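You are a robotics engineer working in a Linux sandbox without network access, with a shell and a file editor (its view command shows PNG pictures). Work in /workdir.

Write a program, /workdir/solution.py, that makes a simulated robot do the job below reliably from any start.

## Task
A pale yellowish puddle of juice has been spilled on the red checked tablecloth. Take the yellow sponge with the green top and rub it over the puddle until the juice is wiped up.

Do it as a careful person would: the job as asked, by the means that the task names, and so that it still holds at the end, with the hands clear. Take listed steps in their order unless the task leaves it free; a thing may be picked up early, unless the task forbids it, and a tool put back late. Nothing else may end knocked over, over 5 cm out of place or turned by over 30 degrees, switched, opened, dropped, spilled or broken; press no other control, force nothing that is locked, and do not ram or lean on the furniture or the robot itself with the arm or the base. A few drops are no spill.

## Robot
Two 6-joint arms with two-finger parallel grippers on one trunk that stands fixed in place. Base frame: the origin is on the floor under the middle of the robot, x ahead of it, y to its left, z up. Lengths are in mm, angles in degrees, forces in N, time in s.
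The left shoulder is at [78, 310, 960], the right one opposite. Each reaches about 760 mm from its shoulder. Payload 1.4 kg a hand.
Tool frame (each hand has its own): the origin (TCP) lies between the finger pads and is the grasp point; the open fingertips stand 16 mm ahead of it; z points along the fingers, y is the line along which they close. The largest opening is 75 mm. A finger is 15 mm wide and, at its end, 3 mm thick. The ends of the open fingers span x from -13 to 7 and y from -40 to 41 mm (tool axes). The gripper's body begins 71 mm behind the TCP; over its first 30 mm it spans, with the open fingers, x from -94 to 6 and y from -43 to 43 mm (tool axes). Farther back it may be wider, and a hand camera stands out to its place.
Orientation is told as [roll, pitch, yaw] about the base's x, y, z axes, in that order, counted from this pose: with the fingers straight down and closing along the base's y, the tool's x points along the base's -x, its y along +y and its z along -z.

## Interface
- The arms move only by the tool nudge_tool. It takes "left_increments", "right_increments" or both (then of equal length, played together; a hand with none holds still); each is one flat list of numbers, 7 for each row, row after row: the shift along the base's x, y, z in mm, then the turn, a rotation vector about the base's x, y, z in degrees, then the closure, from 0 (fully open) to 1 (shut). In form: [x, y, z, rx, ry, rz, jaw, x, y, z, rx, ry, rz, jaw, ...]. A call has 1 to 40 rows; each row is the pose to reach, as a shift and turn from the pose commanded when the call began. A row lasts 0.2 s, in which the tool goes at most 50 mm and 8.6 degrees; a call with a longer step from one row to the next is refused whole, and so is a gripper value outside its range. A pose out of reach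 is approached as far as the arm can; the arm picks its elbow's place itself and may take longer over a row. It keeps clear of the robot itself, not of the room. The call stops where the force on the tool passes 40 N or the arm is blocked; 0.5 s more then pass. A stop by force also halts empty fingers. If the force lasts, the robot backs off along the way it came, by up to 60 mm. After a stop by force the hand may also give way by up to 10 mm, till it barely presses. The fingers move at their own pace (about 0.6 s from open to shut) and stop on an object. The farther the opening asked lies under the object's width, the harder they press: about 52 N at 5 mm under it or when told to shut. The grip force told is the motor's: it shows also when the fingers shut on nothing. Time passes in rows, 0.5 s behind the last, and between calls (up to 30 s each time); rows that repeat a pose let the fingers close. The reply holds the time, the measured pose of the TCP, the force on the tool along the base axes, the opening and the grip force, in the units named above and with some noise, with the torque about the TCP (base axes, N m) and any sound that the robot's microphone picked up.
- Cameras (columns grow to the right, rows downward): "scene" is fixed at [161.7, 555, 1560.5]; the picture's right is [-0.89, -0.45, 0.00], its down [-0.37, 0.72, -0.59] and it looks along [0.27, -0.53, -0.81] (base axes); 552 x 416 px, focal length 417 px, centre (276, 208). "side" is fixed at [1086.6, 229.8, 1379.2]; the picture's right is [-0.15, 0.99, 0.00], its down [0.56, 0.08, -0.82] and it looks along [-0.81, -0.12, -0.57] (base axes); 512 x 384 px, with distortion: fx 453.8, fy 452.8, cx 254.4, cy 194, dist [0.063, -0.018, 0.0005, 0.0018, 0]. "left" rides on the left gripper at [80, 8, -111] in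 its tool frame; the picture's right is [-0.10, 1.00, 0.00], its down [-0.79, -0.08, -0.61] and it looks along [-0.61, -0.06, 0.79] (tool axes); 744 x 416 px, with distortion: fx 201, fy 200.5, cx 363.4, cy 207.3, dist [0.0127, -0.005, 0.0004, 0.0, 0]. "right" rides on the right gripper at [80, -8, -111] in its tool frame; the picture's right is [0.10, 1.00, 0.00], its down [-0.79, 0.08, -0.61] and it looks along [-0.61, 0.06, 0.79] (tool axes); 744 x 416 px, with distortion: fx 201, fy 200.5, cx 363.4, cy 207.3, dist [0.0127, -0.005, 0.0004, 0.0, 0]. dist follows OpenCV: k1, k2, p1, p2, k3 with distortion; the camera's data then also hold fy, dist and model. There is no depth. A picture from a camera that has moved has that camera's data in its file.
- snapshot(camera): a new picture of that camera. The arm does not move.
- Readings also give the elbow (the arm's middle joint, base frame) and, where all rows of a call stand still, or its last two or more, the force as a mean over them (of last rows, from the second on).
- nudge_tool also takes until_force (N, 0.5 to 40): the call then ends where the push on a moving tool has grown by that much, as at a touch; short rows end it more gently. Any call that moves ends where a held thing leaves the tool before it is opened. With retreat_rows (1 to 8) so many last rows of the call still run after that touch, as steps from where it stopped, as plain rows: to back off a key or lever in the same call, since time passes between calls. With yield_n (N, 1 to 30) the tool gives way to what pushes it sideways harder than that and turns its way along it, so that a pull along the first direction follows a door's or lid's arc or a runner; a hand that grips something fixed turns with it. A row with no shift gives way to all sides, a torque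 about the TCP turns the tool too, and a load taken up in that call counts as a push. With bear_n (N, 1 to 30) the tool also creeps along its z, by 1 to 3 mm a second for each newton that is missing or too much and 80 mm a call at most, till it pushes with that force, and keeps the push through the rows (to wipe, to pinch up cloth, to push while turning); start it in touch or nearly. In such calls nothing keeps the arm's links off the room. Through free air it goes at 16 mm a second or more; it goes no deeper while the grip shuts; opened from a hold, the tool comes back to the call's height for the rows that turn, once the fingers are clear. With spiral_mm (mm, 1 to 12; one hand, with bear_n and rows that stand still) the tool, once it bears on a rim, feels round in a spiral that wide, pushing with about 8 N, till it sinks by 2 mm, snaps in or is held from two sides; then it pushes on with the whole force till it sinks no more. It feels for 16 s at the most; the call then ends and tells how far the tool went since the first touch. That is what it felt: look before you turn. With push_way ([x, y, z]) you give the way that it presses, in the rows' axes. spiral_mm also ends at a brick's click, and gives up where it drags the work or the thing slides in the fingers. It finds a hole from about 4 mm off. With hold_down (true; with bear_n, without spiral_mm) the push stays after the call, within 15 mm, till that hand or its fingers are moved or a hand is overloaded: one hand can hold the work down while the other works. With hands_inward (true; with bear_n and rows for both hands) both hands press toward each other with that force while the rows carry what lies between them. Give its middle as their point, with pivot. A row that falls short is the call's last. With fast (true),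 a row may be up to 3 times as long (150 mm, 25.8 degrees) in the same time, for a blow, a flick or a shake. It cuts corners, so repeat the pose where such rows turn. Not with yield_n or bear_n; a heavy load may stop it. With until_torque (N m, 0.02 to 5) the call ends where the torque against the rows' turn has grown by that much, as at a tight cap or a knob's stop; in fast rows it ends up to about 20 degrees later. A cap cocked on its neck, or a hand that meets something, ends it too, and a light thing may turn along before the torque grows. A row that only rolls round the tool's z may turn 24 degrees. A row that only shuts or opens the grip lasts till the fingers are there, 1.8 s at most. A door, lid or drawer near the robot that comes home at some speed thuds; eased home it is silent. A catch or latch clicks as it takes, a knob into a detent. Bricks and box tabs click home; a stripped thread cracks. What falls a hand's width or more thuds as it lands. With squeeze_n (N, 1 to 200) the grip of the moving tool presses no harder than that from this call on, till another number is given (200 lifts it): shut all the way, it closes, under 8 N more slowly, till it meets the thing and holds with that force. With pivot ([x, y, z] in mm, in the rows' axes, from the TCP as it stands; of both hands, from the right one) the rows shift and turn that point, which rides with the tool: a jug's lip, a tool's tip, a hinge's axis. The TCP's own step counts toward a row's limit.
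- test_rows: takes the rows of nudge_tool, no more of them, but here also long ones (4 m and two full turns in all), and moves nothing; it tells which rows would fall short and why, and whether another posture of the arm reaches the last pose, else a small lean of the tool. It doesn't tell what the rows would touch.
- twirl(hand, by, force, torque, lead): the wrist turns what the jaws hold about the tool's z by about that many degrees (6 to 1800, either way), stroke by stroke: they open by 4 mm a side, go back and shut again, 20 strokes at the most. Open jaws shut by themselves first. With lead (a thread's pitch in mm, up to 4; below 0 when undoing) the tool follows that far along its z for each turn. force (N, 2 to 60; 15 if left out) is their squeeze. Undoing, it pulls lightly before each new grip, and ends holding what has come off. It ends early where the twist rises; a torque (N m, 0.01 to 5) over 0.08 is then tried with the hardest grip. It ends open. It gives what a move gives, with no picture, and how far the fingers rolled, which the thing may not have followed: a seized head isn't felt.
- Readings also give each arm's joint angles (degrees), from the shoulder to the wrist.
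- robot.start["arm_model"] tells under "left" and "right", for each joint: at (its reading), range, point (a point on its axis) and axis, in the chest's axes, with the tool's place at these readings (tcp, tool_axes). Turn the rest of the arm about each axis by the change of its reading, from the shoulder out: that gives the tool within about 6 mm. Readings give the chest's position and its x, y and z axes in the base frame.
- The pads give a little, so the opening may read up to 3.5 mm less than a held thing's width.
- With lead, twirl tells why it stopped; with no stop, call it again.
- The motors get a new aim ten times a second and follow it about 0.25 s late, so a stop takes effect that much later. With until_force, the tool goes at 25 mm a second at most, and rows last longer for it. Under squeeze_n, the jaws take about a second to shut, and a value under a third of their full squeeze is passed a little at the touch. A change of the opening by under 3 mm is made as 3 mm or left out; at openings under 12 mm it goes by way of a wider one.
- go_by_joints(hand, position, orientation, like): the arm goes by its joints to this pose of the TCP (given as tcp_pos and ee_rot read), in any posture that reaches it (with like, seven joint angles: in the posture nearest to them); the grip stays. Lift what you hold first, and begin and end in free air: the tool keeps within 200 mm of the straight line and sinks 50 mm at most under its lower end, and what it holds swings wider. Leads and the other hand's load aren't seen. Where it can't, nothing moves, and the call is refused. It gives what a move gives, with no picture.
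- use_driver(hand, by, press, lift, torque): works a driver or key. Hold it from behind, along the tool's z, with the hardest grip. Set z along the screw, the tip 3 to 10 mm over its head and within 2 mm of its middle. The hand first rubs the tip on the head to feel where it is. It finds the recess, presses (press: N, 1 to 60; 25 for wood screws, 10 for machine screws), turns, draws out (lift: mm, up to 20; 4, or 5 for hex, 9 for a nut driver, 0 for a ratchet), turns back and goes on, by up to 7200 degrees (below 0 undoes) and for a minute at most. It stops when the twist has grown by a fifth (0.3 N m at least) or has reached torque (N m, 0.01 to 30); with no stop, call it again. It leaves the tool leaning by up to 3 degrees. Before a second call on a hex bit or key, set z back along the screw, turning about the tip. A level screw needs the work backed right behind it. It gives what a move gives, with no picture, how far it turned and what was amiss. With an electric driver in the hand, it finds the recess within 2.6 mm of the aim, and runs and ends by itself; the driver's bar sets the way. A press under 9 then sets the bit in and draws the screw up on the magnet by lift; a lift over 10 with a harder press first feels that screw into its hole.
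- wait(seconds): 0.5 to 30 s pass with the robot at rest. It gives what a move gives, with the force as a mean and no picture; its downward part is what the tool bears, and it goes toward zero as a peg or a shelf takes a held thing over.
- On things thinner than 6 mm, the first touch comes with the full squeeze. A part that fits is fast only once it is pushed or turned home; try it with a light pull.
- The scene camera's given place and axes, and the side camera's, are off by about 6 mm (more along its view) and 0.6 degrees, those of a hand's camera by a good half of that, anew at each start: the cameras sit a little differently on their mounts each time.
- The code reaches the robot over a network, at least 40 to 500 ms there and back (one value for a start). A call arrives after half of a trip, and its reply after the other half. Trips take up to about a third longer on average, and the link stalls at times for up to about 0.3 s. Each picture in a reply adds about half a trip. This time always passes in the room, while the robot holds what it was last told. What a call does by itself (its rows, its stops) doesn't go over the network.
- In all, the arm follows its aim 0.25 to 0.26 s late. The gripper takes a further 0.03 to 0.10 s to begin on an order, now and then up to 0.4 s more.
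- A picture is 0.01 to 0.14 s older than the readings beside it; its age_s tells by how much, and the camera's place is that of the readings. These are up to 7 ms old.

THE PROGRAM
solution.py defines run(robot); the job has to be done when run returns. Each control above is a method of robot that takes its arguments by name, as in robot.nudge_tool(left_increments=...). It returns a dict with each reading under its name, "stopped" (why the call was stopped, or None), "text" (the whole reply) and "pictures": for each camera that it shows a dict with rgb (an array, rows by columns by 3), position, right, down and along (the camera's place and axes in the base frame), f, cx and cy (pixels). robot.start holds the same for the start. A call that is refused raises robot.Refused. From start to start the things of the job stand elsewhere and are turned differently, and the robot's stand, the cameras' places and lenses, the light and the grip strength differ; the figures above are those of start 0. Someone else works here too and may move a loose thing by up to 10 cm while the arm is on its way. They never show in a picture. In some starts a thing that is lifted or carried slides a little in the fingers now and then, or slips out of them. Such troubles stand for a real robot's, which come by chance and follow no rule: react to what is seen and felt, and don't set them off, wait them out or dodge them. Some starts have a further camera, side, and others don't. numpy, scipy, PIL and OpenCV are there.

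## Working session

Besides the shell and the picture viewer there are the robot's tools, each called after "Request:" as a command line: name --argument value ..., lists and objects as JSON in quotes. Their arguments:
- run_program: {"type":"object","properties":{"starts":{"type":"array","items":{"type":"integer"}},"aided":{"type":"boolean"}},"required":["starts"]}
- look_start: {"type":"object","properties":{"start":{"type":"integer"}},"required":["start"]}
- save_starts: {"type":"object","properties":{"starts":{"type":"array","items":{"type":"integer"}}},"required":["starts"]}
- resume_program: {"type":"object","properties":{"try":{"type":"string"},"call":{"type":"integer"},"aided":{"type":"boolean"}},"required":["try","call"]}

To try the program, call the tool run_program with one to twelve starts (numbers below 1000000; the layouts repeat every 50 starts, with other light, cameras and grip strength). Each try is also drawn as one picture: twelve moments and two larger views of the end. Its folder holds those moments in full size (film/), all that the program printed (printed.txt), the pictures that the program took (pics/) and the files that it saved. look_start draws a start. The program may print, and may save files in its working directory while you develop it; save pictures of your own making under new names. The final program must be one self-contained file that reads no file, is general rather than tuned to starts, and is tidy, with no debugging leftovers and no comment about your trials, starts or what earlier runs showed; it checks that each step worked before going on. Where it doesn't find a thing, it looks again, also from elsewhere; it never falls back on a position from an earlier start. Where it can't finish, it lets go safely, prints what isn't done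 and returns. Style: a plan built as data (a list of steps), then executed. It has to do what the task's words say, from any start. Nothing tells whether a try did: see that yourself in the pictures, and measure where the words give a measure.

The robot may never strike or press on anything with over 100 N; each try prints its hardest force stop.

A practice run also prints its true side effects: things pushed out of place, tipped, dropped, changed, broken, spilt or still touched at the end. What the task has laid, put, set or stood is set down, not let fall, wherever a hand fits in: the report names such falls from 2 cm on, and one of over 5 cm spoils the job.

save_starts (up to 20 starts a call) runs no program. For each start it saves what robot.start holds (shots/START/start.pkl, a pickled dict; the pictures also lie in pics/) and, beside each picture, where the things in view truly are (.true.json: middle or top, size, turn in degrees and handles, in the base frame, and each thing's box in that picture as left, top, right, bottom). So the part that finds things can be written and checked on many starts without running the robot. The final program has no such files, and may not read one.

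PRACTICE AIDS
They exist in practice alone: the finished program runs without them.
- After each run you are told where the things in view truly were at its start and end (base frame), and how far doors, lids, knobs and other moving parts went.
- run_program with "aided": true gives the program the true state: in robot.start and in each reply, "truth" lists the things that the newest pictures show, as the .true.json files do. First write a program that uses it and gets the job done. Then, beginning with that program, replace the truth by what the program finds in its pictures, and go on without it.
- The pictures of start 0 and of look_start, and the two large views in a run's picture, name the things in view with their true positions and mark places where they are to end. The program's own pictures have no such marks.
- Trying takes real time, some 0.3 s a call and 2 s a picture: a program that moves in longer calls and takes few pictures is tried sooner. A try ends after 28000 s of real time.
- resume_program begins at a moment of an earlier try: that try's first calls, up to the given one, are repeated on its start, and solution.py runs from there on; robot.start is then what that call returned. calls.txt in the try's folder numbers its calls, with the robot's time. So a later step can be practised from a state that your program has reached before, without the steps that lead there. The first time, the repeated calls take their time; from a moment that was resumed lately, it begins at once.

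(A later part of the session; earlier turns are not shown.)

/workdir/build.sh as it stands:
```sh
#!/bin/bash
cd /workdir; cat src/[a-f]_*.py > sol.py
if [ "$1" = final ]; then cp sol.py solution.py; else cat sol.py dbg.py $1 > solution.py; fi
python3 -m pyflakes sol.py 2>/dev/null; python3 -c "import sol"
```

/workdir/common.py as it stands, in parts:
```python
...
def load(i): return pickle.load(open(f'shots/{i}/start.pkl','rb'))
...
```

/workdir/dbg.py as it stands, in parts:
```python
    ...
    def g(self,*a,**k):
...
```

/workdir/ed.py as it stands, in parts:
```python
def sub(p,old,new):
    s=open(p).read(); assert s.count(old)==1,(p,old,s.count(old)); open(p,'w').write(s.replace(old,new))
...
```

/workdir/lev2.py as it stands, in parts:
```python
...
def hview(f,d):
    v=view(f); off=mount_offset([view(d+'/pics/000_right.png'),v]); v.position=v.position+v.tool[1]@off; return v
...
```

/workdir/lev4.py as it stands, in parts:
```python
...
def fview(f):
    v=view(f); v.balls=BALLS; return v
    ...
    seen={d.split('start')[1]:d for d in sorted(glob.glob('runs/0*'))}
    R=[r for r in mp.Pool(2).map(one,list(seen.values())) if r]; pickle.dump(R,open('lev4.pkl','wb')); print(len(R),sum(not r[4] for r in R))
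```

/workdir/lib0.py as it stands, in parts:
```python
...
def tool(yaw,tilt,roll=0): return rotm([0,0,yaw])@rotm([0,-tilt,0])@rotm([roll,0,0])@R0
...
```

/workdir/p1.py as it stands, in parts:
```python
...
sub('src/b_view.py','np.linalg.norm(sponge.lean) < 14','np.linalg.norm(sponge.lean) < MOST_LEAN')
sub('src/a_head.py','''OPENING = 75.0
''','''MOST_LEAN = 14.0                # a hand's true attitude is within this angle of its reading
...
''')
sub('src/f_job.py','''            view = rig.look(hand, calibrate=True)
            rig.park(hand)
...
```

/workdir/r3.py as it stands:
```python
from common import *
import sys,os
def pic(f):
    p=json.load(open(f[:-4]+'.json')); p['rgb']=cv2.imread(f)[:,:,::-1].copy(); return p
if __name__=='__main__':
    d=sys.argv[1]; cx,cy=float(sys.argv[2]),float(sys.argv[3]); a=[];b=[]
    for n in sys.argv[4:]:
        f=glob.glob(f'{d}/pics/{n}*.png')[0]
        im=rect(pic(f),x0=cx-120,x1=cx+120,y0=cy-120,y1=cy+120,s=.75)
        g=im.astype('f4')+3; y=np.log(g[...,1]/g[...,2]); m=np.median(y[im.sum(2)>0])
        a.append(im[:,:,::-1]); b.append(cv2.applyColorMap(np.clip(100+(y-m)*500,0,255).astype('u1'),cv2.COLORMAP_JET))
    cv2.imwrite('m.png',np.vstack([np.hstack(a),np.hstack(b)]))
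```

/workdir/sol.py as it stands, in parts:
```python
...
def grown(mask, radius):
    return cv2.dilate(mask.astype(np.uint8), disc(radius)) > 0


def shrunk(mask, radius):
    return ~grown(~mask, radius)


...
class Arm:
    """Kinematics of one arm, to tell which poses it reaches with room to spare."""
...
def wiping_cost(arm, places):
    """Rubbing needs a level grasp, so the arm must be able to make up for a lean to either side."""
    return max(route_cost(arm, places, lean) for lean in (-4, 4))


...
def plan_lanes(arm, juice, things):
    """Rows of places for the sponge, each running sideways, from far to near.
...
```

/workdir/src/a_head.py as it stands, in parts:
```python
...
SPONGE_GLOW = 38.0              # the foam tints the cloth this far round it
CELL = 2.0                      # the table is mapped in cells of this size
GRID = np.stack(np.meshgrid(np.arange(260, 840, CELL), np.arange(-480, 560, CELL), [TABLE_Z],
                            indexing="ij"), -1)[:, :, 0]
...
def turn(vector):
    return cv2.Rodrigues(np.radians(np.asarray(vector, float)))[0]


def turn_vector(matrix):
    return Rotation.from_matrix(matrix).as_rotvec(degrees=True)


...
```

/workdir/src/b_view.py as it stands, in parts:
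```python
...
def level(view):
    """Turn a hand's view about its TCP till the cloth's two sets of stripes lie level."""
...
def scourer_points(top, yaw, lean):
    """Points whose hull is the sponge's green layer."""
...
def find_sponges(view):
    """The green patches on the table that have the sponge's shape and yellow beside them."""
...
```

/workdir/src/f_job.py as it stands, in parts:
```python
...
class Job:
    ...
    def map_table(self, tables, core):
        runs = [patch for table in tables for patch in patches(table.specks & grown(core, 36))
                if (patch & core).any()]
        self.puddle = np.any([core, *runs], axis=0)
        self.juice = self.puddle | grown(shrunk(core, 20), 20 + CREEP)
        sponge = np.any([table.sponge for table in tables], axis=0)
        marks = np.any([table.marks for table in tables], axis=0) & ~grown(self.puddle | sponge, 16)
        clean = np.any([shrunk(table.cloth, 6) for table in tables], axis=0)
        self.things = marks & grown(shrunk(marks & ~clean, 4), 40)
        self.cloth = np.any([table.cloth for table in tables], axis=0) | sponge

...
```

View /workdir/m.png

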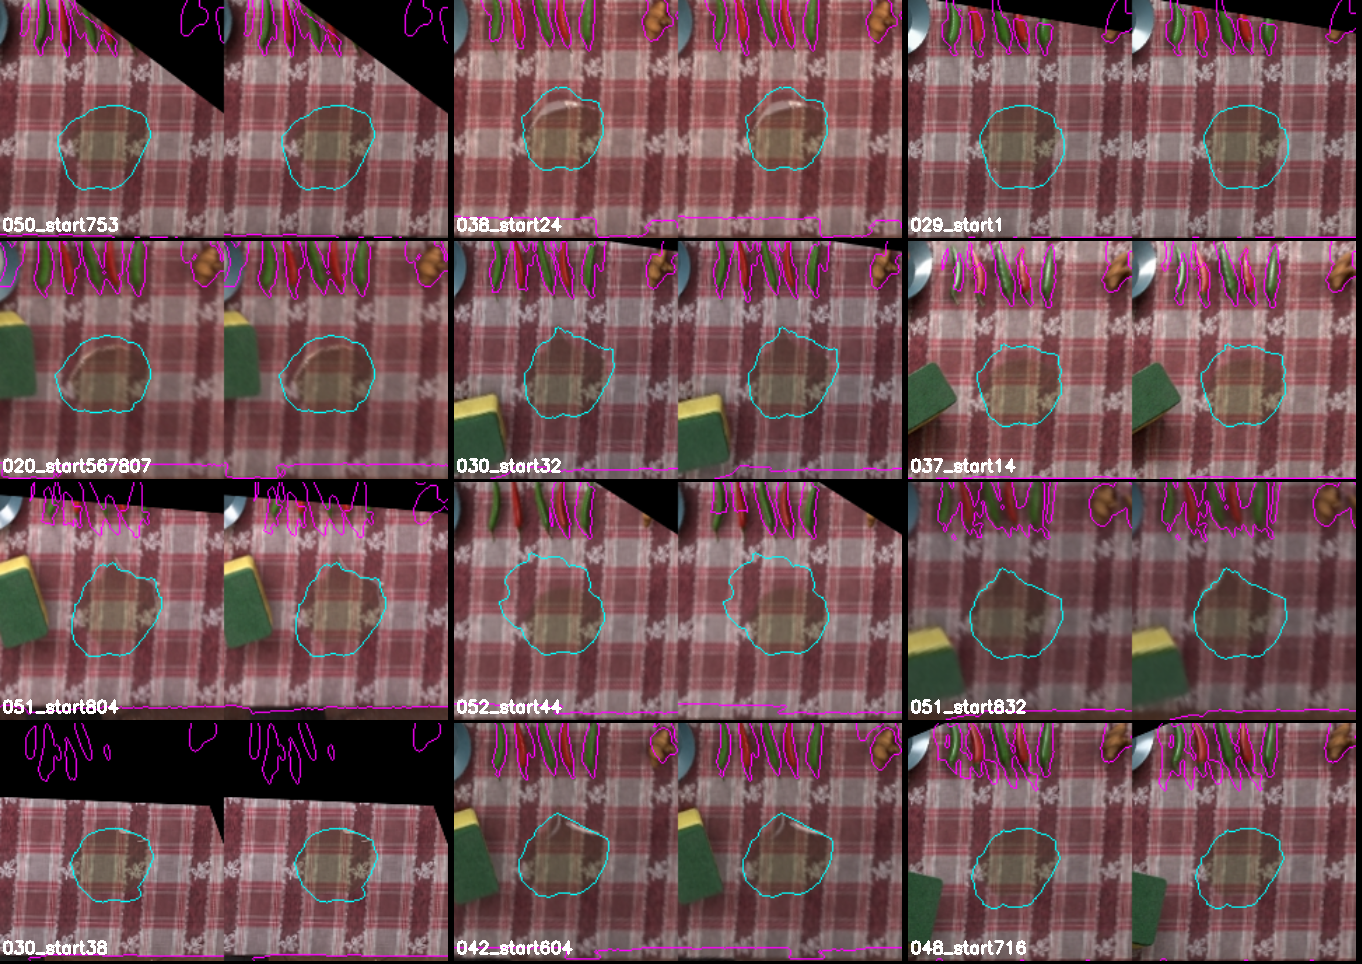

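```bash
cd /workdir && cat > p2.py <<'EOF'
from ed import sub
sub('src/f_job.py','''        marks = np.any([table.marks for table in tables], axis=0) & ~grown(self.puddle | sponge, 16)
        clean = np.any([shrunk(table.cloth, 6) for table in tables], axis=0)
''','''        known = grown(self.puddle | sponge, 16)
        marks = np.any([table.marks for table in tables], axis=0) & ~known
        clean = np.any([shrunk(grown(table.cloth, 4) | known, MAP_ERROR) for table in tables], axis=0)
''')
sub('src/a_head.py','''CELL = 2.0 ''','''MAP_ERROR = 44.0                # two cameras may map the same spot this far apart
CELL = 2.0 ''')
EOF
python3 p2.py && ./build.sh final && cat > lev6.py <<'EOF'
from t7 import *
import pickle, sol
R=pickle.load(open('lev4.pkl','rb')); from lev4 import st
arm=Arm(st,'right')
class J(Job):
    def __init__(s): pass
T=[]
for d,F,H,P,Q,im in R:
    if d.split('start')[1] not in sys.argv[1:]: continue
    t=[]
    for creep in (20,28):
        sol.CREEP=creep
        j=J(); j.map_table(F+[H],np.any(P+Q,0)); p=max(P,key=np.sum); c=GRID[p].mean(0)
        L=plan_lanes(arm,j.juice,j.things); cov=np.zeros(p.shape,'u1')
        for lane in L:
            for a,b in zip(lane,lane[1:]):
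                pts=np.vstack([scourer_points(np.array(q[:3]),q.yaw,(0,0)) for q in(a,b)]); ij=((pts[:,:2]-GRID[0,0,:2])/CELL).round().astype('i4')[:,::-1]
                cv2.fillConvexPoly(cov,cv2.convexHull(np.ascontiguousarray(ij)),1)
        cov=cov>0; o=im.copy()
        for m,col in ((j.things,(255,0,255)),(j.puddle,(255,255,0)),(cov,(0,255,0))): o[m&~shrunk(m,2)]=col
        i,jj=((c[:2]-GRID[0,0,:2])/CELL).astype(int); t.append(np.pad(o,((80,80),(80,80),(0,0)))[i+15:i+175,jj:jj+160][::-1,::-1])
        q=max(Q,key=np.sum); col=np.abs(GRID[...,1]-GRID[q].mean(0)[1]-10)<10
        print(d,creep,len(L),'beyond hand edge',GRID[cov&col][:,0].max()-GRID[q&col][:,0].max(),'beyond fixed edge',GRID[cov&col][:,0].max()-GRID[p&col][:,0].max(), 'cost',round(wiping_cost(arm,[l[e] for l in L for e in(0,len(l)//2,-1)]),1))
    o=cv2.resize(np.hstack(t),None,fx=1.4,fy=1.4); cv2.putText(o,d[5:],(2,215),0,.55,(255,255,255),2); T.append(np.pad(o,((0,3),(0,6),(0,0))))
while len(T)%3: T.append(T[0]*0)
cv2.imwrite('m.png',np.vstack([np.hstack(T[k:k+3]) for k in range(0,len(T),3)]))
EOF
python3 lev6.py 41 43 44 45 804 832 716 40 49
```

```text
runs/048_start716 20 4 beyond hand edge 30.0 beyond fixed edge 24.0 cost 0.3
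runs/048_start716 28 5 beyond hand edge 28.0 beyond fixed edge 22.0 cost 0.3
runs/051_start804 20 5 beyond hand edge 12.0 beyond fixed edge 30.0 cost 1.9
runs/051_start804 28 5 beyond hand edge 14.0 beyond fixed edge 32.0 cost 1.9
runs/051_start832 20 4 beyond hand edge 34.0 beyond fixed edge 26.0 cost 1.9
runs/051_start832 28 5 beyond hand edge 34.0 beyond fixed edge 26.0 cost 1.9
runs/052_start40 20 4 beyond hand edge 44.0 beyond fixed edge 36.0 cost 0.3
runs/052_start40 28 4 beyond hand edge 46.0 beyond fixed edge 38.0 cost 0.7
runs/052_start41 20 4 beyond hand edge 30.0 beyond fixed edge 34.0 cost 0.3
runs/052_start41 28 5 beyond hand edge 30.0 beyond fixed edge 34.0 cost 0.3
runs/052_start43 20 4 beyond hand edge 38.0 beyond fixed edge 22.0 cost 0.7
runs/052_start43 28 5 beyond hand edge 38.0 beyond fixed edge 22.0 cost 0.7
runs/052_start44 20 5 beyond hand edge -2.0 beyond fixed edge 52.0 cost 2.7
runs/052_start44 28 6 beyond hand edge -6.0 beyond fixed edge 48.0 cost 2.7
runs/052_start45 20 4 beyond hand edge 32.0 beyond fixed edge 30.0 cost 1.2
runs/052_start45 28 5 beyond hand edge 36.0 beyond fixed edge 34.0 cost 1.2
runs/052_start49 20 4 beyond hand edge 42.0 beyond fixed edge 46.0 cost 0.1
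runs/052_start49 28 4 beyond hand edge 40.0 beyond fixed edge 44.0 cost 0.1
```

View /workdir/m.png

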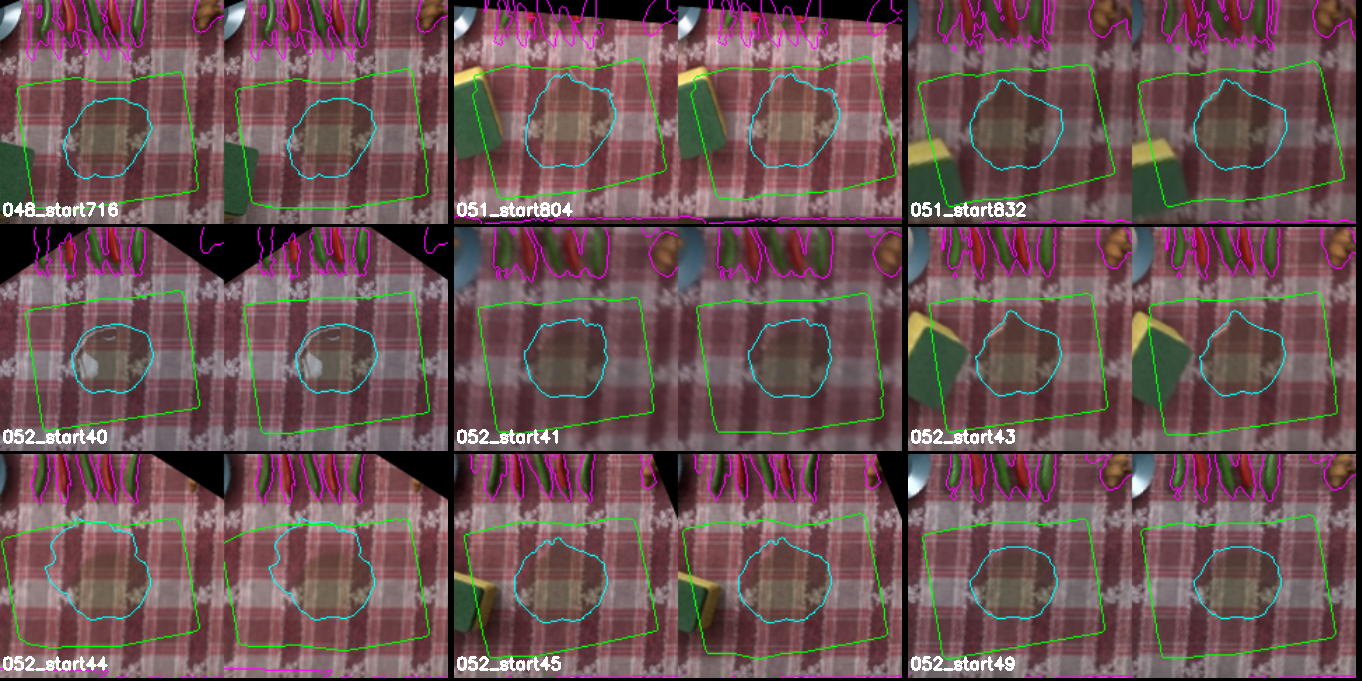

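```bash
cd /workdir && cat > lev7.py <<'EOF'
# the right hand's offset: by the puddle (close look) and by the sponge (after it is laid down)
from t7 import *
import pickle, multiprocessing as mp
from lev2 import hview
from lev4 import fview
def one(r):
    d,F,H,P,Q,im=r
    fs=sorted(glob.glob(d+'/pics/*.png')); num=lambda f:int(f.split('/')[-1].split('_')[0]); fs.sort(key=num)
    p=max(P,key=np.sum); q=max(Q,key=np.sum)
    if p.sum()*4<7000 or int(d[5:8])<29: return None
    off=np.mean([GRID[q].mean(0)-GRID[x].mean(0) for x in P if x.sum()*4>7000],0)[:2]
    k=[i for i,f in enumerate(fs) if f.endswith('scene.png') and i>12 and fs[i-1].endswith('right.png') and fs[i-2].endswith('right.png')]
    if not k: return None
    k=k[0]; fx=[f for f in fs[k:k+2] if f.endswith(('scene.png','side.png'))]
    S=[s.top for f in fx for s in find_sponges(fview(f))]
    if not S: return None
    v=hview(fs[k-2],d); f=find_sponges(v)
    if not f: return None
    s=min(f,key=lambda s:s.misfit); tcp=v.tool[0]; top=tcp+turn([*s.lean,0]).T@(s.top-tcp)
    a0=v.axes.copy(); level(v); lv=turn_vector(v.axes.T@a0)
    return d,off,(top-np.mean(S,0)),s.lean,lv[:2]
if __name__=='__main__':
    R=pickle.load(open('lev4.pkl','rb')); O=[o for o in map(one,R) if o]; pickle.dump(O,open('lev7.pkl','wb'))
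    np.set_printoptions(suppress=True,precision=1,linewidth=200)
    A=np.array([o[1] for o in O]); B=np.array([o[2][:2] for o in O]); ok=np.linalg.norm(B,axis=1)<60; A,B=A[ok],B[ok]
    print(len(A),'puddle off',A.mean(0),A.std(0),'sponge off',B.mean(0),B.std(0),'diff',(A-B).mean(0),(A-B).std(0),'corr',[np.corrcoef(A[:,i],B[:,i])[0,1].round(2) for i in(0,1)])
    for o in sorted(O,key=lambda o:-abs(o[1][0]))[:14]: print(*o)
    L=np.array([o[3]+o[4] for o in O]); print('sponge lean + stripes',L.mean(0),L.std(0))
EOF
time python3 lev7.py
```

```text
68 puddle off [2.2 4.7] [8.  9.4] sponge off [3.9 6.6] [6.6 8.6] diff [-1.7 -1.9] [8.5 5. ] corr [np.float64(0.34), np.float64(0.85)]
runs/052_start44 [37.7 24.1] [ 1.6 14.  17.9] [ 5.9 -1.3] [-6.8 -1.8]
runs/049_start714 [18.9 19.9] [22.5 16.8  8. ] [ 1.4 -1.3] [ 0.6 -1.7]
runs/029_start1 [-17.7  -7.9] [-4.  -4.2 -1. ] [-0.8  1.2] [ 1.2 -3.6]
runs/029_start172 [15.8 16.3] [ 3.2 16.7  8.7] [ 2.9 -0.7] [-1.6 -0.5]
runs/051_start804 [13.9 -1.7] [ 2.6  7.6 12.4] [-1.  -1.8] [ 0.1 -0.3]
runs/052_start46 [13.2 25.5] [ 7.4 21.5 14.9] [ 2.5 -1.8] [-3.8 -0.2]
runs/052_start41 [13.1  1.1] [13.6  5.9  8.7] [0.3 0.2] [-1.1 -1.4]
runs/030_start35 [-11.3   9.1] [-13.3  20.3  23.8] [ 1.3 -5.1] [-2.3  2.4]
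runs/038_start24 [10.7  2.9] [17.   5.8  4.3] [-0.1  1.5] [-1.4 -4.6]
runs/037_start14 [10.6  2. ] [-2.7 -0.  14.5] [ 1.2 -1.5] [-0.9 -0.1]
runs/030_start37 [ 10.  -21.9] [ 7.5 -5.9 -5.1] [-2.9  3.3] [ 4.4 -4.4]
runs/047_start626 [9.7 4.5] [ 0.6  7.2 16.1] [ 4.4 -2.9] [-4.7 -1.7]
runs/038_start7 [ 9.6 14. ] [-2.5 14.8 11.3] [ 1.5 -2.8] [0.5 1.9]
runs/039_start512 [ 9.3 -2.4] [5.4 7.8 4.3] [0.2 0.5] [ 0.6 -1.7]
sponge lean + stripes [-0.  -1.9] [1.4 2.1]
real	2m21.103s
user	1m44.505s
sys	0m5.686s
```

Request:
run_program --starts '[44,41,1094,2143,3210,4317,5422,6529,7636,8701,9848,10913]'

```text
start 44: the program ran to its end; ended at 234 s after 135 calls; force stops 0; side effects: none; picture: runs/053_start44/film.png
truly, at the start (base frame, mm): sponge middle [622.0, 288.0, 776.0]
truly, at the end (base frame, mm): sponge middle [618.0, 286.0, 776.0]
Done: the juice is wiped up and the sponge is laid down

start 41: the program ran to its end; ended at 238 s after 131 calls; force stops 0; side effects: none; picture: runs/053_start41/film.png
truly, at the start (base frame, mm): sponge middle [528.0, 164.0, 776.0]; lemon wedge middle [721.0, 531.0, 770.0], turned -85.0 degrees; lemon wedge middle [722.0, 577.0, 770.0], turned -98.0 degrees
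truly, at the end (base frame, mm): sponge middle [521.0, 167.0, 776.0]; white lid middle [705.0, -435.0, 875.0], turned -90.0 degrees; empty jar middle [705.0, -435.0, 819.0], turned -90.0 degrees; turmeric root middle [698.0, -331.0, 768.0], turned -90.0 degrees
Done: the juice is wiped up and the sponge is laid down

start 1094: the program ran to its end; ended at 240 s after 140 calls; force stops 0; side effects: none; picture: runs/053_start1094/film.png
truly, at the start (base frame, mm): sponge middle [622.0, 288.0, 776.0]
truly, at the end (base frame, mm): sponge middle [616.0, 286.0, 776.0]
Done: the juice is wiped up and the sponge is laid down

start 2143: the program ran to its end; ended at 230 s after 161 calls; force stops 0; side effects: none; picture: runs/053_start2143/film.png
truly, at the start (base frame, mm): sponge middle [559.0, -4.0, 776.0]; lemon wedge middle [721.0, 531.0, 770.0], turned -85.0 degrees; candle middle [690.0, 315.0, 782.0], turned -90.0 degrees; lemon wedge middle [722.0, 577.0, 770.0], turned -98.0 degrees; steel plate middle [740.0, 555.0, 770.0], turned -90.0 degrees; lemon wedge middle [752.0, 531.0, 771.0], turned -88.0 degrees; chilli middle [708.0, -185.0, 763.0], turned -89.0 degrees; chilli middle [709.0, -151.0, 764.0], turned -90.0 degrees; turmeric root middle [709.0, -284.0, 768.0], turned -90.0 degrees; lemon wedge middle [753.0, 580.0, 771.0], turned -91.0 degrees; turmeric root middle [698.0, -331.0, 768.0], turned -90.0 degrees; chilli middle [709.0, -123.0, 763.0], turned -95.0 degrees; white lid middle [705.0, -435.0, 875.0], turned -90.0 degrees
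truly, at the end (base frame, mm): sponge middle [555.0, -4.0, 776.0]; white lid middle [705.0, -435.0, 875.0], turned -90.0 degrees; empty jar middle [705.0, -435.0, 819.0], turned -90.0 degrees; turmeric root middle [698.0, -331.0, 768.0], turned -90.0 degrees
Setback: the sponge does not sit in the left hand
Done: the juice is wiped up and the sponge is laid down

start 3210: the program ran to its end; ended at 227 s after 138 calls; force stops 0; side effects: none; picture: runs/053_start3210/film.png
truly, at the start (base frame, mm): sponge middle [529.0, 271.0, 776.0]; chilli middle [709.0, -101.0, 764.0], turned -90.0 degrees; chilli middle [709.0, -73.0, 763.0], turned -95.0 degrees; chilli middle [708.0, -135.0, 763.0], turned -89.0 degrees; chilli middle [708.0, -34.0, 763.0], turned -93.0 degrees; chilli middle [709.0, -3.0, 764.0], turned -90.0 degrees
truly, at the end (base frame, mm): sponge middle [520.0, 271.0, 776.0]; white lid middle [705.0, -385.0, 875.0], turned -90.0 degrees; empty jar middle [705.0, -385.0, 819.0], turned -90.0 degrees
Done: the juice is wiped up and the sponge is laid down

start 4317: the program ran to its end; ended at 201 s after 130 calls; force stops 0; side effects: none; picture: runs/053_start4317/film.png
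truly, at the start (base frame, mm): sponge middle [532.0, 196.0, 776.0]; ginger slice middle [649.0, 219.0, 768.0], turned -20.0 degrees; ginger slice middle [654.0, 247.0, 773.0], turned -170.0 degrees; ginger slice middle [652.0, 248.0, 768.0], turned -90.0 degrees; candle middle [640.0, 365.0, 782.0], turned -90.0 degrees; white saucer middle [665.0, 230.0, 769.0], turned -90.0 degrees; turmeric slice middle [652.0, 120.0, 768.0], turned 120.0 degrees; ginger slice middle [677.0, 209.0, 767.0], turned 50.0 degrees; turmeric slice middle [647.0, 86.0, 767.0], turned 50.0 degrees; ginger slice middle [683.0, 240.0, 768.0], turned 120.0 degrees; turmeric slice middle [669.0, 103.0, 773.0], turned -170.0 degrees; blue saucer middle [665.0, 95.0, 769.0], turned -90.0 degrees; chilli middle [658.0, -135.0, 763.0], turned -89.0 degrees; chilli middle [659.0, -101.0, 764.0], turned -90.0 degrees; chilli middle [659.0, -73.0, 763.0], turned -95.0 degrees; turmeric slice middle [676.0, 78.0, 769.0], turned -20.0 degrees
truly, at the end (base frame, mm): sponge middle [529.0, 198.0, 776.0]; white lid middle [655.0, -385.0, 875.0], turned -90.0 degrees; empty jar middle [655.0, -385.0, 819.0], turned -90.0 degrees; turmeric root middle [648.0, -281.0, 768.0], turned -90.0 degrees; candle middle [640.0, 365.0, 782.0], turned -90.0 degrees; measuring jug middle [705.0, -500.0, 818.0], turned -30.0 degrees; turmeric root middle [659.0, -234.0, 768.0], turned -90.0 degrees; lemon wedge middle [671.0, 581.0, 770.0], turned -85.0 degrees
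Done: the juice is wiped up and the sponge is laid down

start 5422: the program ran to its end; ended at 212 s after 133 calls; force stops 0; side effects: none; picture: runs/053_start5422/film.png
truly, at the start (base frame, mm): sponge middle [445.0, 164.0, 776.0]; chilli middle [708.0, -135.0, 763.0], turned -89.0 degrees; chilli middle [709.0, -101.0, 764.0], turned -90.0 degrees; turmeric root middle [709.0, -234.0, 768.0], turned -90.0 degrees; turmeric root middle [698.0, -281.0, 768.0], turned -90.0 degrees; chilli middle [709.0, -73.0, 763.0], turned -95.0 degrees; chilli middle [708.0, -34.0, 763.0], turned -93.0 degrees; white lid middle [705.0, -385.0, 875.0], turned -90.0 degrees; chilli middle [709.0, -3.0, 764.0], turned -90.0 degrees; empty jar middle [705.0, -385.0, 819.0], turned -90.0 degrees
truly, at the end (base frame, mm): sponge middle [440.0, 165.0, 776.0]; white lid middle [705.0, -385.0, 875.0], turned -90.0 degrees; empty jar middle [705.0, -385.0, 819.0], turned -90.0 degrees
Done: the juice is wiped up and the sponge is laid down

start 6529: the program ran to its end; ended at 268 s after 136 calls; force stops 0; side effects: none; picture: runs/053_start6529/film.png
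truly, at the start (base frame, mm): sponge middle [554.0, 194.0, 776.0]
truly, at the end (base frame, mm): sponge middle [550.0, 192.0, 776.0]; white lid middle [705.0, -385.0, 875.0], turned -90.0 degrees; empty jar middle [705.0, -385.0, 819.0], turned -90.0 degrees
Done: the juice is wiped up and the sponge is laid down

start 7636: the program ran to its end; ended at 213 s after 134 calls; force stops 0; side effects: none; picture: runs/053_start7636/film.png
truly, at the start (base frame, mm): sponge middle [512.0, 119.0, 776.0]; lemon wedge middle [721.0, 531.0, 770.0], turned -85.0 degrees; lemon wedge middle [722.0, 577.0, 770.0], turned -98.0 degrees; steel plate middle [740.0, 555.0, 770.0], turned -90.0 degrees
truly, at the end (base frame, mm): sponge middle [502.0, 121.0, 776.0]; white lid middle [705.0, -435.0, 875.0], turned -90.0 degrees; empty jar middle [705.0, -435.0, 819.0], turned -90.0 degrees; turmeric root middle [698.0, -331.0, 768.0], turned -90.0 degrees
Done: the juice is wiped up and the sponge is laid down

start 8701: the program ran to its end; ended at 202 s after 130 calls; force stops 0; side effects: none; picture: runs/053_start8701/film.png
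truly, at the start (base frame, mm): sponge middle [409.0, 221.0, 776.0]; ginger slice middle [649.0, 219.0, 768.0], turned -20.0 degrees; ginger slice middle [654.0, 248.0, 773.0], turned -170.0 degrees; ginger slice middle [652.0, 248.0, 768.0], turned -90.0 degrees; turmeric slice middle [652.0, 120.0, 768.0], turned 120.0 degrees; white saucer middle [665.0, 230.0, 769.0], turned -90.0 degrees; turmeric slice middle [647.0, 86.0, 767.0], turned 50.0 degrees; candle middle [640.0, 365.0, 782.0], turned -90.0 degrees; chilli middle [659.0, -101.0, 764.0], turned -90.0 degrees; ginger slice middle [677.0, 209.0, 767.0], turned 50.0 degrees; chilli middle [659.0, -73.0, 763.0], turned -95.0 degrees; chilli middle [658.0, -34.0, 763.0], turned -93.0 degrees; chilli middle [658.0, -135.0, 763.0], turned -89.0 degrees; turmeric slice middle [669.0, 103.0, 773.0], turned -170.0 degrees; blue saucer middle [665.0, 95.0, 769.0], turned -90.0 degrees; ginger slice middle [683.0, 240.0, 768.0], turned 120.0 degrees
truly, at the end (base frame, mm): sponge middle [400.0, 224.0, 776.0]; white lid middle [655.0, -385.0, 875.0], turned -90.0 degrees; empty jar middle [655.0, -385.0, 819.0], turned -90.0 degrees; turmeric root middle [648.0, -281.0, 768.0], turned -90.0 degrees; candle middle [640.0, 365.0, 782.0], turned -90.0 degrees; measuring jug middle [705.0, -500.0, 818.0], turned -30.0 degrees; turmeric root middle [660.0, -234.0, 768.0], turned -90.0 degrees; lemon wedge middle [671.0, 582.0, 770.0], turned -85.0 degrees
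Done: the juice is wiped up and the sponge is laid down

start 9848: the program ran to its end; ended at 206 s after 135 calls; force stops 0; side effects: none; picture: runs/053_start9848/film.png
truly, at the start (base frame, mm): sponge middle [548.0, 212.0, 776.0]
truly, at the end (base frame, mm): sponge middle [543.0, 215.0, 776.0]
Done: the juice is wiped up and the sponge is laid down

start 10913: the program ran to its end; ended at 213 s after 139 calls; force stops 0; side effects: none; picture: runs/053_start10913/film.png
truly, at the start (base frame, mm): sponge middle [483.0, 146.0, 776.0]; chilli middle [708.0, -135.0, 763.0], turned -89.0 degrees; chilli middle [709.0, -101.0, 764.0], turned -90.0 degrees; turmeric root middle [709.0, -234.0, 768.0], turned -90.0 degrees; turmeric root middle [698.0, -281.0, 768.0], turned -90.0 degrees; chilli middle [709.0, -73.0, 763.0], turned -95.0 degrees; chilli middle [708.0, -34.0, 763.0], turned -93.0 degrees; white lid middle [705.0, -385.0, 875.0], turned -90.0 degrees; chilli middle [709.0, -3.0, 764.0], turned -90.0 degrees; empty jar middle [705.0, -385.0, 819.0], turned -90.0 degrees
truly, at the end (base frame, mm): sponge middle [475.0, 148.0, 776.0]; empty jar middle [705.0, -385.0, 819.0], turned -90.0 degrees
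Done: the juice is wiped up and the sponge is laid down
```

```bash
cd /workdir && cp solution.py final_candidate_5.py && python3 t12.py 053 && cp m.png m12.png; ls runs/053_start2143/pics/*.png | sed 's/.*\///' | tr '\n' ' '; cat runs/053_start2143/printed.txt
```

```text
000_left.png 000_right.png 000_scene.png 000_side.png 003_scene.png 004_side.png 006_right.png 009_scene.png 010_side.png 013_left.png 015_left.png 018_left.png 020_left.png 023_left.png 026_left.png 028_left.png 032_left.png 037_scene.png 038_side.png 041_left.png 043_left.png 046_left.png 050_left.png 053_left.png 056_left.png 058_left.png 062_left.png 069_left.png 074_left.png 078_right.png 081_right.png 083_right.png 087_right.png 090_right.png 093_right.png 096_right.png 099_right.png 107_right.png 109_right.png 112_right.png 114_right.png 117_right.png 119_right.png 122_right.png 124_right.png 127_right.png 130_right.png 133_right.png 142_right.png 145_right.png 147_right.png 150_scene.png 151_side.png 153_left.png 156_left.png 158_left.png 160_left.png 163_left.png 165_left.png 169_left.png 171_left.png 174_left.png 184_left.png 187_left.png Setback: the sponge does not sit in the left hand
Done: the juice is wiped up and the sponge is laid down
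```

View /workdir/m12.png

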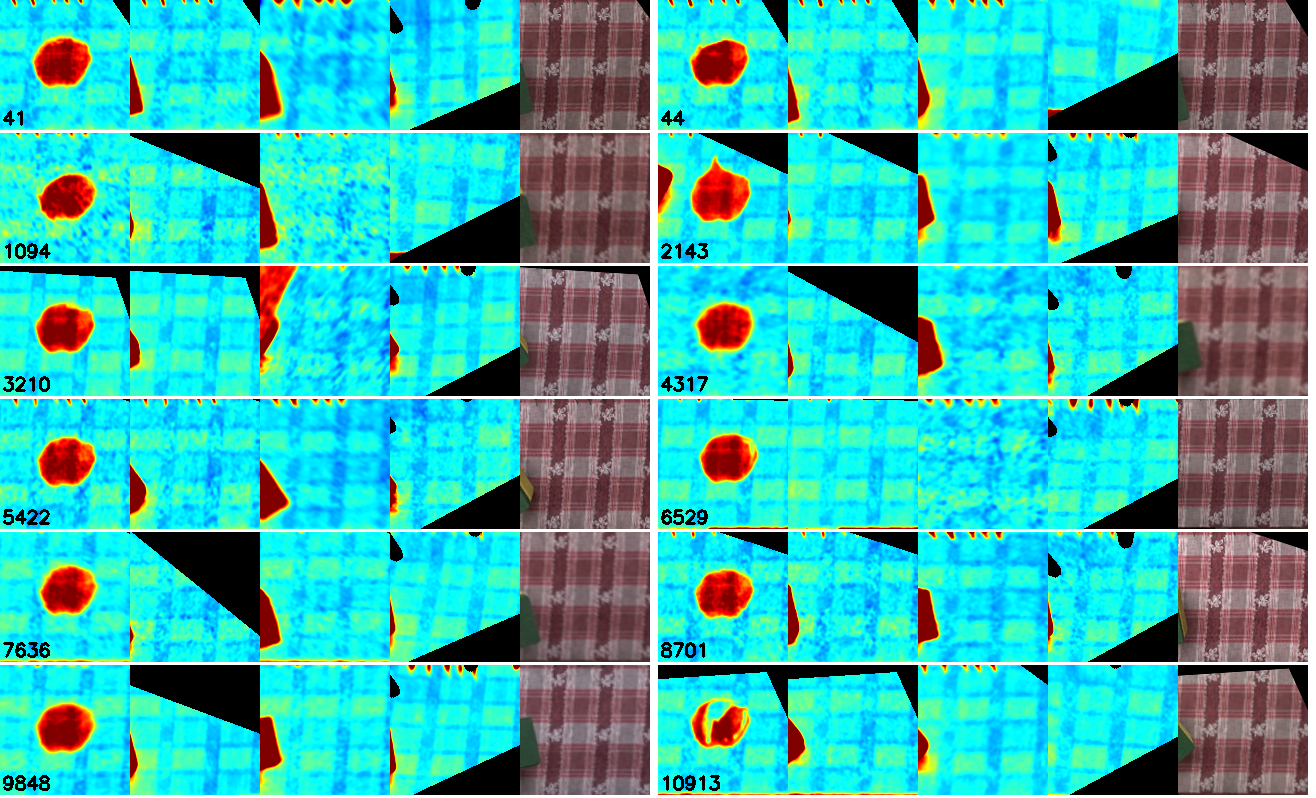

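```bash
cd /workdir && python3 -c "
import cv2,numpy as np
d='runs/053_start2143/pics/'
a=[]
for n in '020 023 026 028 032 053 056 058'.split():
    x=cv2.imread(d+n+'_left.png')[20:300,200:540]; x=(x*1.3).clip(0,255).astype('u1'); cv2.putText(x,n,(3,20),0,.7,(255,255,255),2); a.append(x)
cv2.imwrite('m.png',np.vstack([np.hstack(a[:4]),np.hstack(a[4:])]))"; sed -n 18,36p runs/053_start2143/calls.txt | tr '\n' ';'
```

```text
18 34.9 s nudge_tool;19 35.0 s snapshot;20 37.1 s nudge_tool;21 38.3 s nudge_tool;22 38.4 s snapshot;23 39.7 s nudge_tool;24 39.8 s snapshot;25 41.0 s nudge_tool;26 42.0 s nudge_tool;27 42.1 s snapshot;28 43.1 s nudge_tool;29 44.3 s nudge_tool;30 48.5 s nudge_tool;31 48.6 s snapshot;32 48.7 s snapshot;33 54.9 s nudge_tool;34 55.0 s snapshot;35 58.5 s nudge_tool;36 58.6 s snapshot;
```

View /workdir/m.png

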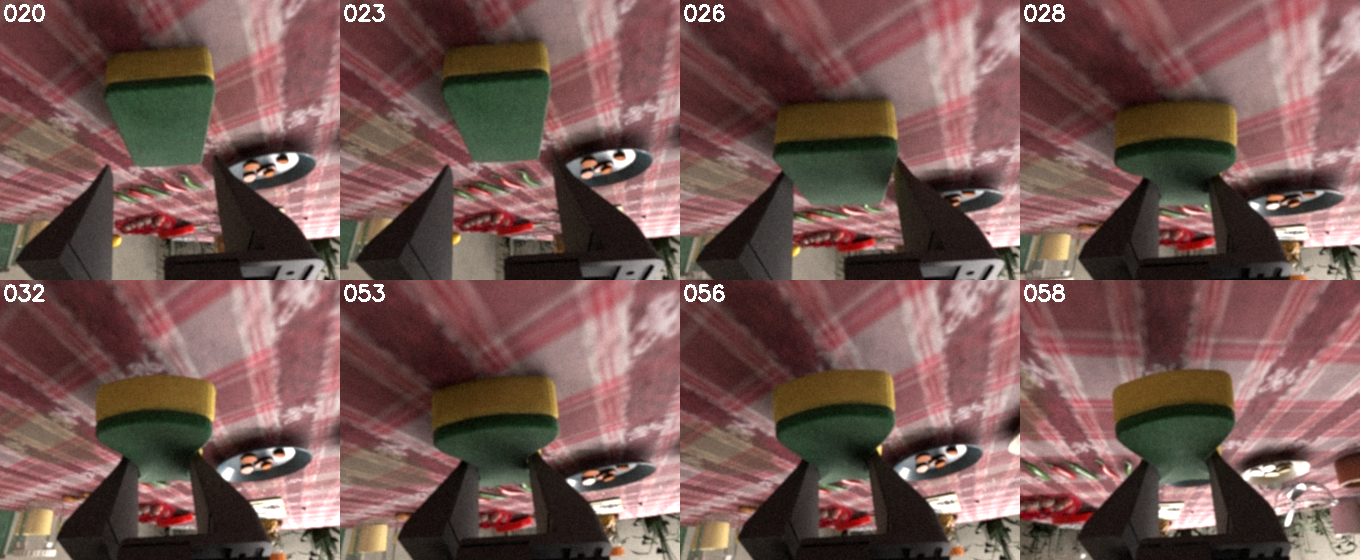

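```bash
cd /workdir && ./build.sh && cat > t32.py <<'EOF'
import glob,re,numpy as np
rows={}
for f in sorted(glob.glob('runs/0[3-9]*/trace.txt')):
    for l in open(f):
        m=re.search(r'check_hold (\w+) -> (\S*).*? g([\d.]+)/(-?[\d.]+)',l)
        if m: rows.setdefault((f[5:-10],m[1]),[]).append((float(m[4]),float(m[3]),m[2]=='EXC'))
mins=sorted((min(x[0] for x in v if not x[2]),k,[x[0] for x in v][:9]) for k,v in rows.items() if any(not x[2] for x in v))
for m in mins[:10]: print(m)
print(len(mins),np.percentile([m[0] for m in mins],[5,25,50,75,95]))
print('lost:',sorted((x[0],x[1]) for v in rows.values() for x in v if x[2]))
EOF
python3 t32.py
```

```text
(2.7, ('050_start719', 'right'), [8.5, 3.8, 2.7, 3.3, 7.8, 7.8, 7.4, 7.4, 7.3])
(3.5, ('049_start719', 'right'), [8.6, 4.2, 4.6, 4.3, 5.1, 4.4, 4.4, 3.5, 0.7])
(4.0, ('049_start726', 'right'), [8.4, 4.0, 6.4, 6.4, 7.3, 7.1, 7.2, 7.1, 8.1])
(4.1, ('040_start532', 'right'), [7.2, 6.1, 5.9, 6.1, 6.9, 6.5, 7.1, 5.4, 6.5])
(4.1, ('042_start625', 'left'), [7.9, 4.1, 7.1, 6.3, 8.1, 7.6, 6.9, 7.5])
(4.1, ('050_start766', 'right'), [8.6, 4.7, 4.4, 4.1, 8.3, 7.2, 8.0, 8.4, 9.0])
(4.2, ('048_start715', 'right'), [4.3, 4.2, 0.0])
(4.4, ('038_start33', 'left'), [5.4, 4.7, 4.4, 5.1, 7.5, 6.0, 5.7, 6.3])
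(4.4, ('038_start57', 'right'), [6.1, 5.6, 5.2, 4.4, 9.1, 7.4, 7.7, 8.0, 8.0])
(4.4, ('042_start607', 'left'), [6.2, 4.4, 5.2, 5.2, 7.2, 5.6, 5.8, 5.5])
128 [4.27  5.875 6.4   6.9   7.665]
lost: [(0.0, 34.2), (0.0, 34.4), (0.0, 36.0), (0.0, 36.3), (0.0, 67.1), (0.0, 67.3), (0.1, 67.2), (0.7, 34.6), (0.7, 67.5), (1.0, 67.2)]
```

Request:
run_program --starts '[2143]'

```text
start 2143: the program ran to its end; ended at 197 s after 135 calls; force stops 0; side effects: none; picture: runs/054_start2143/film.png
truly, at the start (base frame, mm): sponge middle [559.0, -4.0, 776.0]; lemon wedge middle [721.0, 531.0, 770.0], turned -85.0 degrees; candle middle [690.0, 315.0, 782.0], turned -90.0 degrees; lemon wedge middle [722.0, 577.0, 770.0], turned -98.0 degrees; steel plate middle [740.0, 555.0, 770.0], turned -90.0 degrees; lemon wedge middle [752.0, 531.0, 771.0], turned -88.0 degrees; chilli middle [708.0, -185.0, 763.0], turned -89.0 degrees; chilli middle [709.0, -151.0, 764.0], turned -90.0 degrees; turmeric root middle [709.0, -284.0, 768.0], turned -90.0 degrees; lemon wedge middle [753.0, 580.0, 771.0], turned -91.0 degrees; turmeric root middle [698.0, -331.0, 768.0], turned -90.0 degrees; chilli middle [709.0, -123.0, 763.0], turned -95.0 degrees; white lid middle [705.0, -435.0, 875.0], turned -90.0 degrees
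truly, at the end (base frame, mm): sponge middle [556.0, -2.0, 776.0]; white lid middle [705.0, -435.0, 875.0], turned -90.0 degrees; empty jar middle [705.0, -435.0, 819.0], turned -90.0 degrees; turmeric root middle [698.0, -331.0, 768.0], turned -90.0 degrees
Done: the juice is wiped up and the sponge is laid down
```

```bash
cd /workdir && grep -E "check_hold|set_opening|TEXT|ROLL" runs/054_start2143/trace.txt | cut -c1-230 | head -24; grep -h "TEXT" runs/0[34]*/trace.txt | grep "left the tool" | sed 's/.*\] //' | awk '{print $2}' | sort -n | tr '\n' ' '; grep -h -m3 "left the tool" runs/04*/trace.txt | head -3 | cut -c1-400; echo; grep -h -E "set_opening .* (75|14)" runs/0[345]*/trace.txt | sed 's/.* g//' | awk -F/ '{print $2}' | sort -n | uniq -c | tr '\n' ' '
```

```text
   ROLL pick_up -0.7 -0.1 True 62.0 (30, 1, 0, -3)
[34.3] set_opening left 36.0 ->  @[559.0, -7.5, 789.7] [5.0, -30.3, -29.1] F[2.8, -2.5, 3.2] g36.5/7.8 
   ROLL check_hold -0.6 0.3 True 62.6 (30, 1, 0, -3)
[34.3] check_hold left -> Hold(there=True, square=np.True_, width=np.float64(62.5766121281563), force=7.8) @[559.0, -7.5, 789.7] [5.0, -30.3, -29.1] F[2.8, -2.5, 3.2] g36.5/7.8 Grasp(tilt=30, roll=1, back=0, lean=-3) 
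   ROLL check_hold 0.0 0.0 True 62.2 (30, 1, 0, -3)
[36.6] check_hold left -> Hold(there=True, square=np.True_, width=np.float64(62.19466571249637), force=6.7) @[551.0, -2.5, 817.8] [5.2, -27.7, -29.2] F[0.3, -0.1, -2.9] g36.4/6.7 Grasp(tilt=30, roll=1, back=0, lean=-3) 
   ROLL check_hold -0.8 -0.0 True 60.5 (30, 1, 0, -3)
[38.8] check_hold left -> Hold(there=True, square=np.True_, width=np.float64(60.523840898454345), force=7.5) @[536.2, 9.1, 822.8] [4.3, -31.2, 7.7] F[-10.4, 9.7, -0.8] g36.5/7.5 Grasp(tilt=30, roll=1, back=0, lean=-3) 
   ROLL check_hold -0.5 -0.0 True 60.8 (30, 1, 0, -3)
[43.4] check_hold left -> Hold(there=True, square=np.True_, width=np.float64(60.81286335190508), force=7.4) @[532.3, 11.3, 802.0] [4.4, -30.1, 7.7] F[0.4, 0.8, 0.8] g36.4/7.4 Grasp(tilt=30, roll=1, back=0, lean=-3) 
[49.4] set_opening left 75.0 ->  @[531.5, 12.0, 795.5] [4.6, -30.0, 7.6] F[2.6, -1.9, 0.3] g75.1/0.0 
   ROLL set_down 0.1 0.3 True 61.3 (30, 1, 0, -3)
   ROLL pick_up 0.0 -0.2 True 60.1 (30, -1, 0, 3)
[74.4] set_opening right 36.0 ->  @[533.1, 10.7, 785.4] [-4.7, -29.7, 10.8] F[-0.8, -0.7, 3.2] g36.4/8.1 
   ROLL check_hold -0.5 -0.6 True 60.9 (30, -1, 0, 3)
[74.4] check_hold right -> Hold(there=True, square=np.True_, width=np.float64(60.86066954790344), force=8.1) @[533.1, 10.7, 785.4] [-4.7, -29.7, 10.8] F[-0.8, -0.7, 3.2] g36.4/8.1 Grasp(tilt=30, roll=-1, back=0, lean=3) 
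   ROLL check_hold -0.2 -0.7 True 59.9 (30, -1, 0, 3)
[76.8] check_hold right -> Hold(there=True, square=np.True_, width=np.float64(59.88976992268017), force=6.9) @[527.5, 5.0, 814.5] [-5.9, -27.6, 11.3] F[-0.9, 1.0, -2.1] g36.4/6.9 Grasp(tilt=30, roll=-1, back=0, lean=3) 
   ROLL check_hold 0.2 -0.6 True 60.4 (30, -1, 0, 3)
[78.9] check_hold right -> Hold(there=True, square=np.True_, width=np.float64(60.36956122746873), force=7.1) @[578.4, -52.8, 816.5] [-4.2, -30.3, 10.9] F[4.8, 3.7, -0.3] g36.2/7.1 Grasp(tilt=30, roll=-1, back=0, lean=3) 
   ROLL check_hold 0.7 -0.9 True 60.5 (30, -1, 0, 3)
[83.5] check_hold right -> Hold(there=True, square=np.True_, width=np.float64(60.53248281514711), force=7.1) @[579.4, -54.6, 798.9] [-5.0, -29.9, 11.0] F[0.0, 1.0, 1.8] g36.2/7.1 Grasp(tilt=30, roll=-1, back=0, lean=3) 
   ROLL check_hold 5.4 4.1 True 58.9 (30, -1, 0, 3)
[91.1] check_hold right -> Hold(there=True, square=np.True_, width=np.float64(58.88863062608857), force=7.4) @[597.2, -209.8, 783.4] [-1.9, -31.7, 11.2] F[2.4, 3.9, 0.8] g36.4/7.4 Grasp(tilt=30, roll=-1, back=0, lean=3) 
0.9 0.9 4.1 4.4 4.7 5.4 5.9 6.0 6.3 6.3 6.4 6.5 6.7 6.9 6.9 6.9 6.9 6.9 7.0 7.0 7.1 7.1 7.1 7.1 7.2 7.2 7.3 7.3 7.4 7.4 7.4 7.4 7.4 7.4 7.5 7.5 7.6 7.7 7.7 7.8 7.8 7.8 8.1 8.5 8.5 8.5 8.6 8.7 8.8 8.8 9.0 9.0 9.8    TEXT ['stopped in row 1 (right hand): the held thing left the tool; the commanded pose is now the measured one'] 35.9 7.0
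   TEXT ['stopped in row 1 (left hand): the held thing left the tool; the commanded pose is now the measured one'] 35.5 8.5
   TEXT ['stopped in row 1 (right hand): the held thing left the tool; the commanded pose is now the measured one'] 36.0 7.1

    142 0.0      147 0.1       13 0.2        1 0.3        1 0.5        1 4.4        1 5.0        1 5.9        1 7.2        1 7.3        2 7.9        1 8.5        1 8.7        1 8.8        1 9.6  
```

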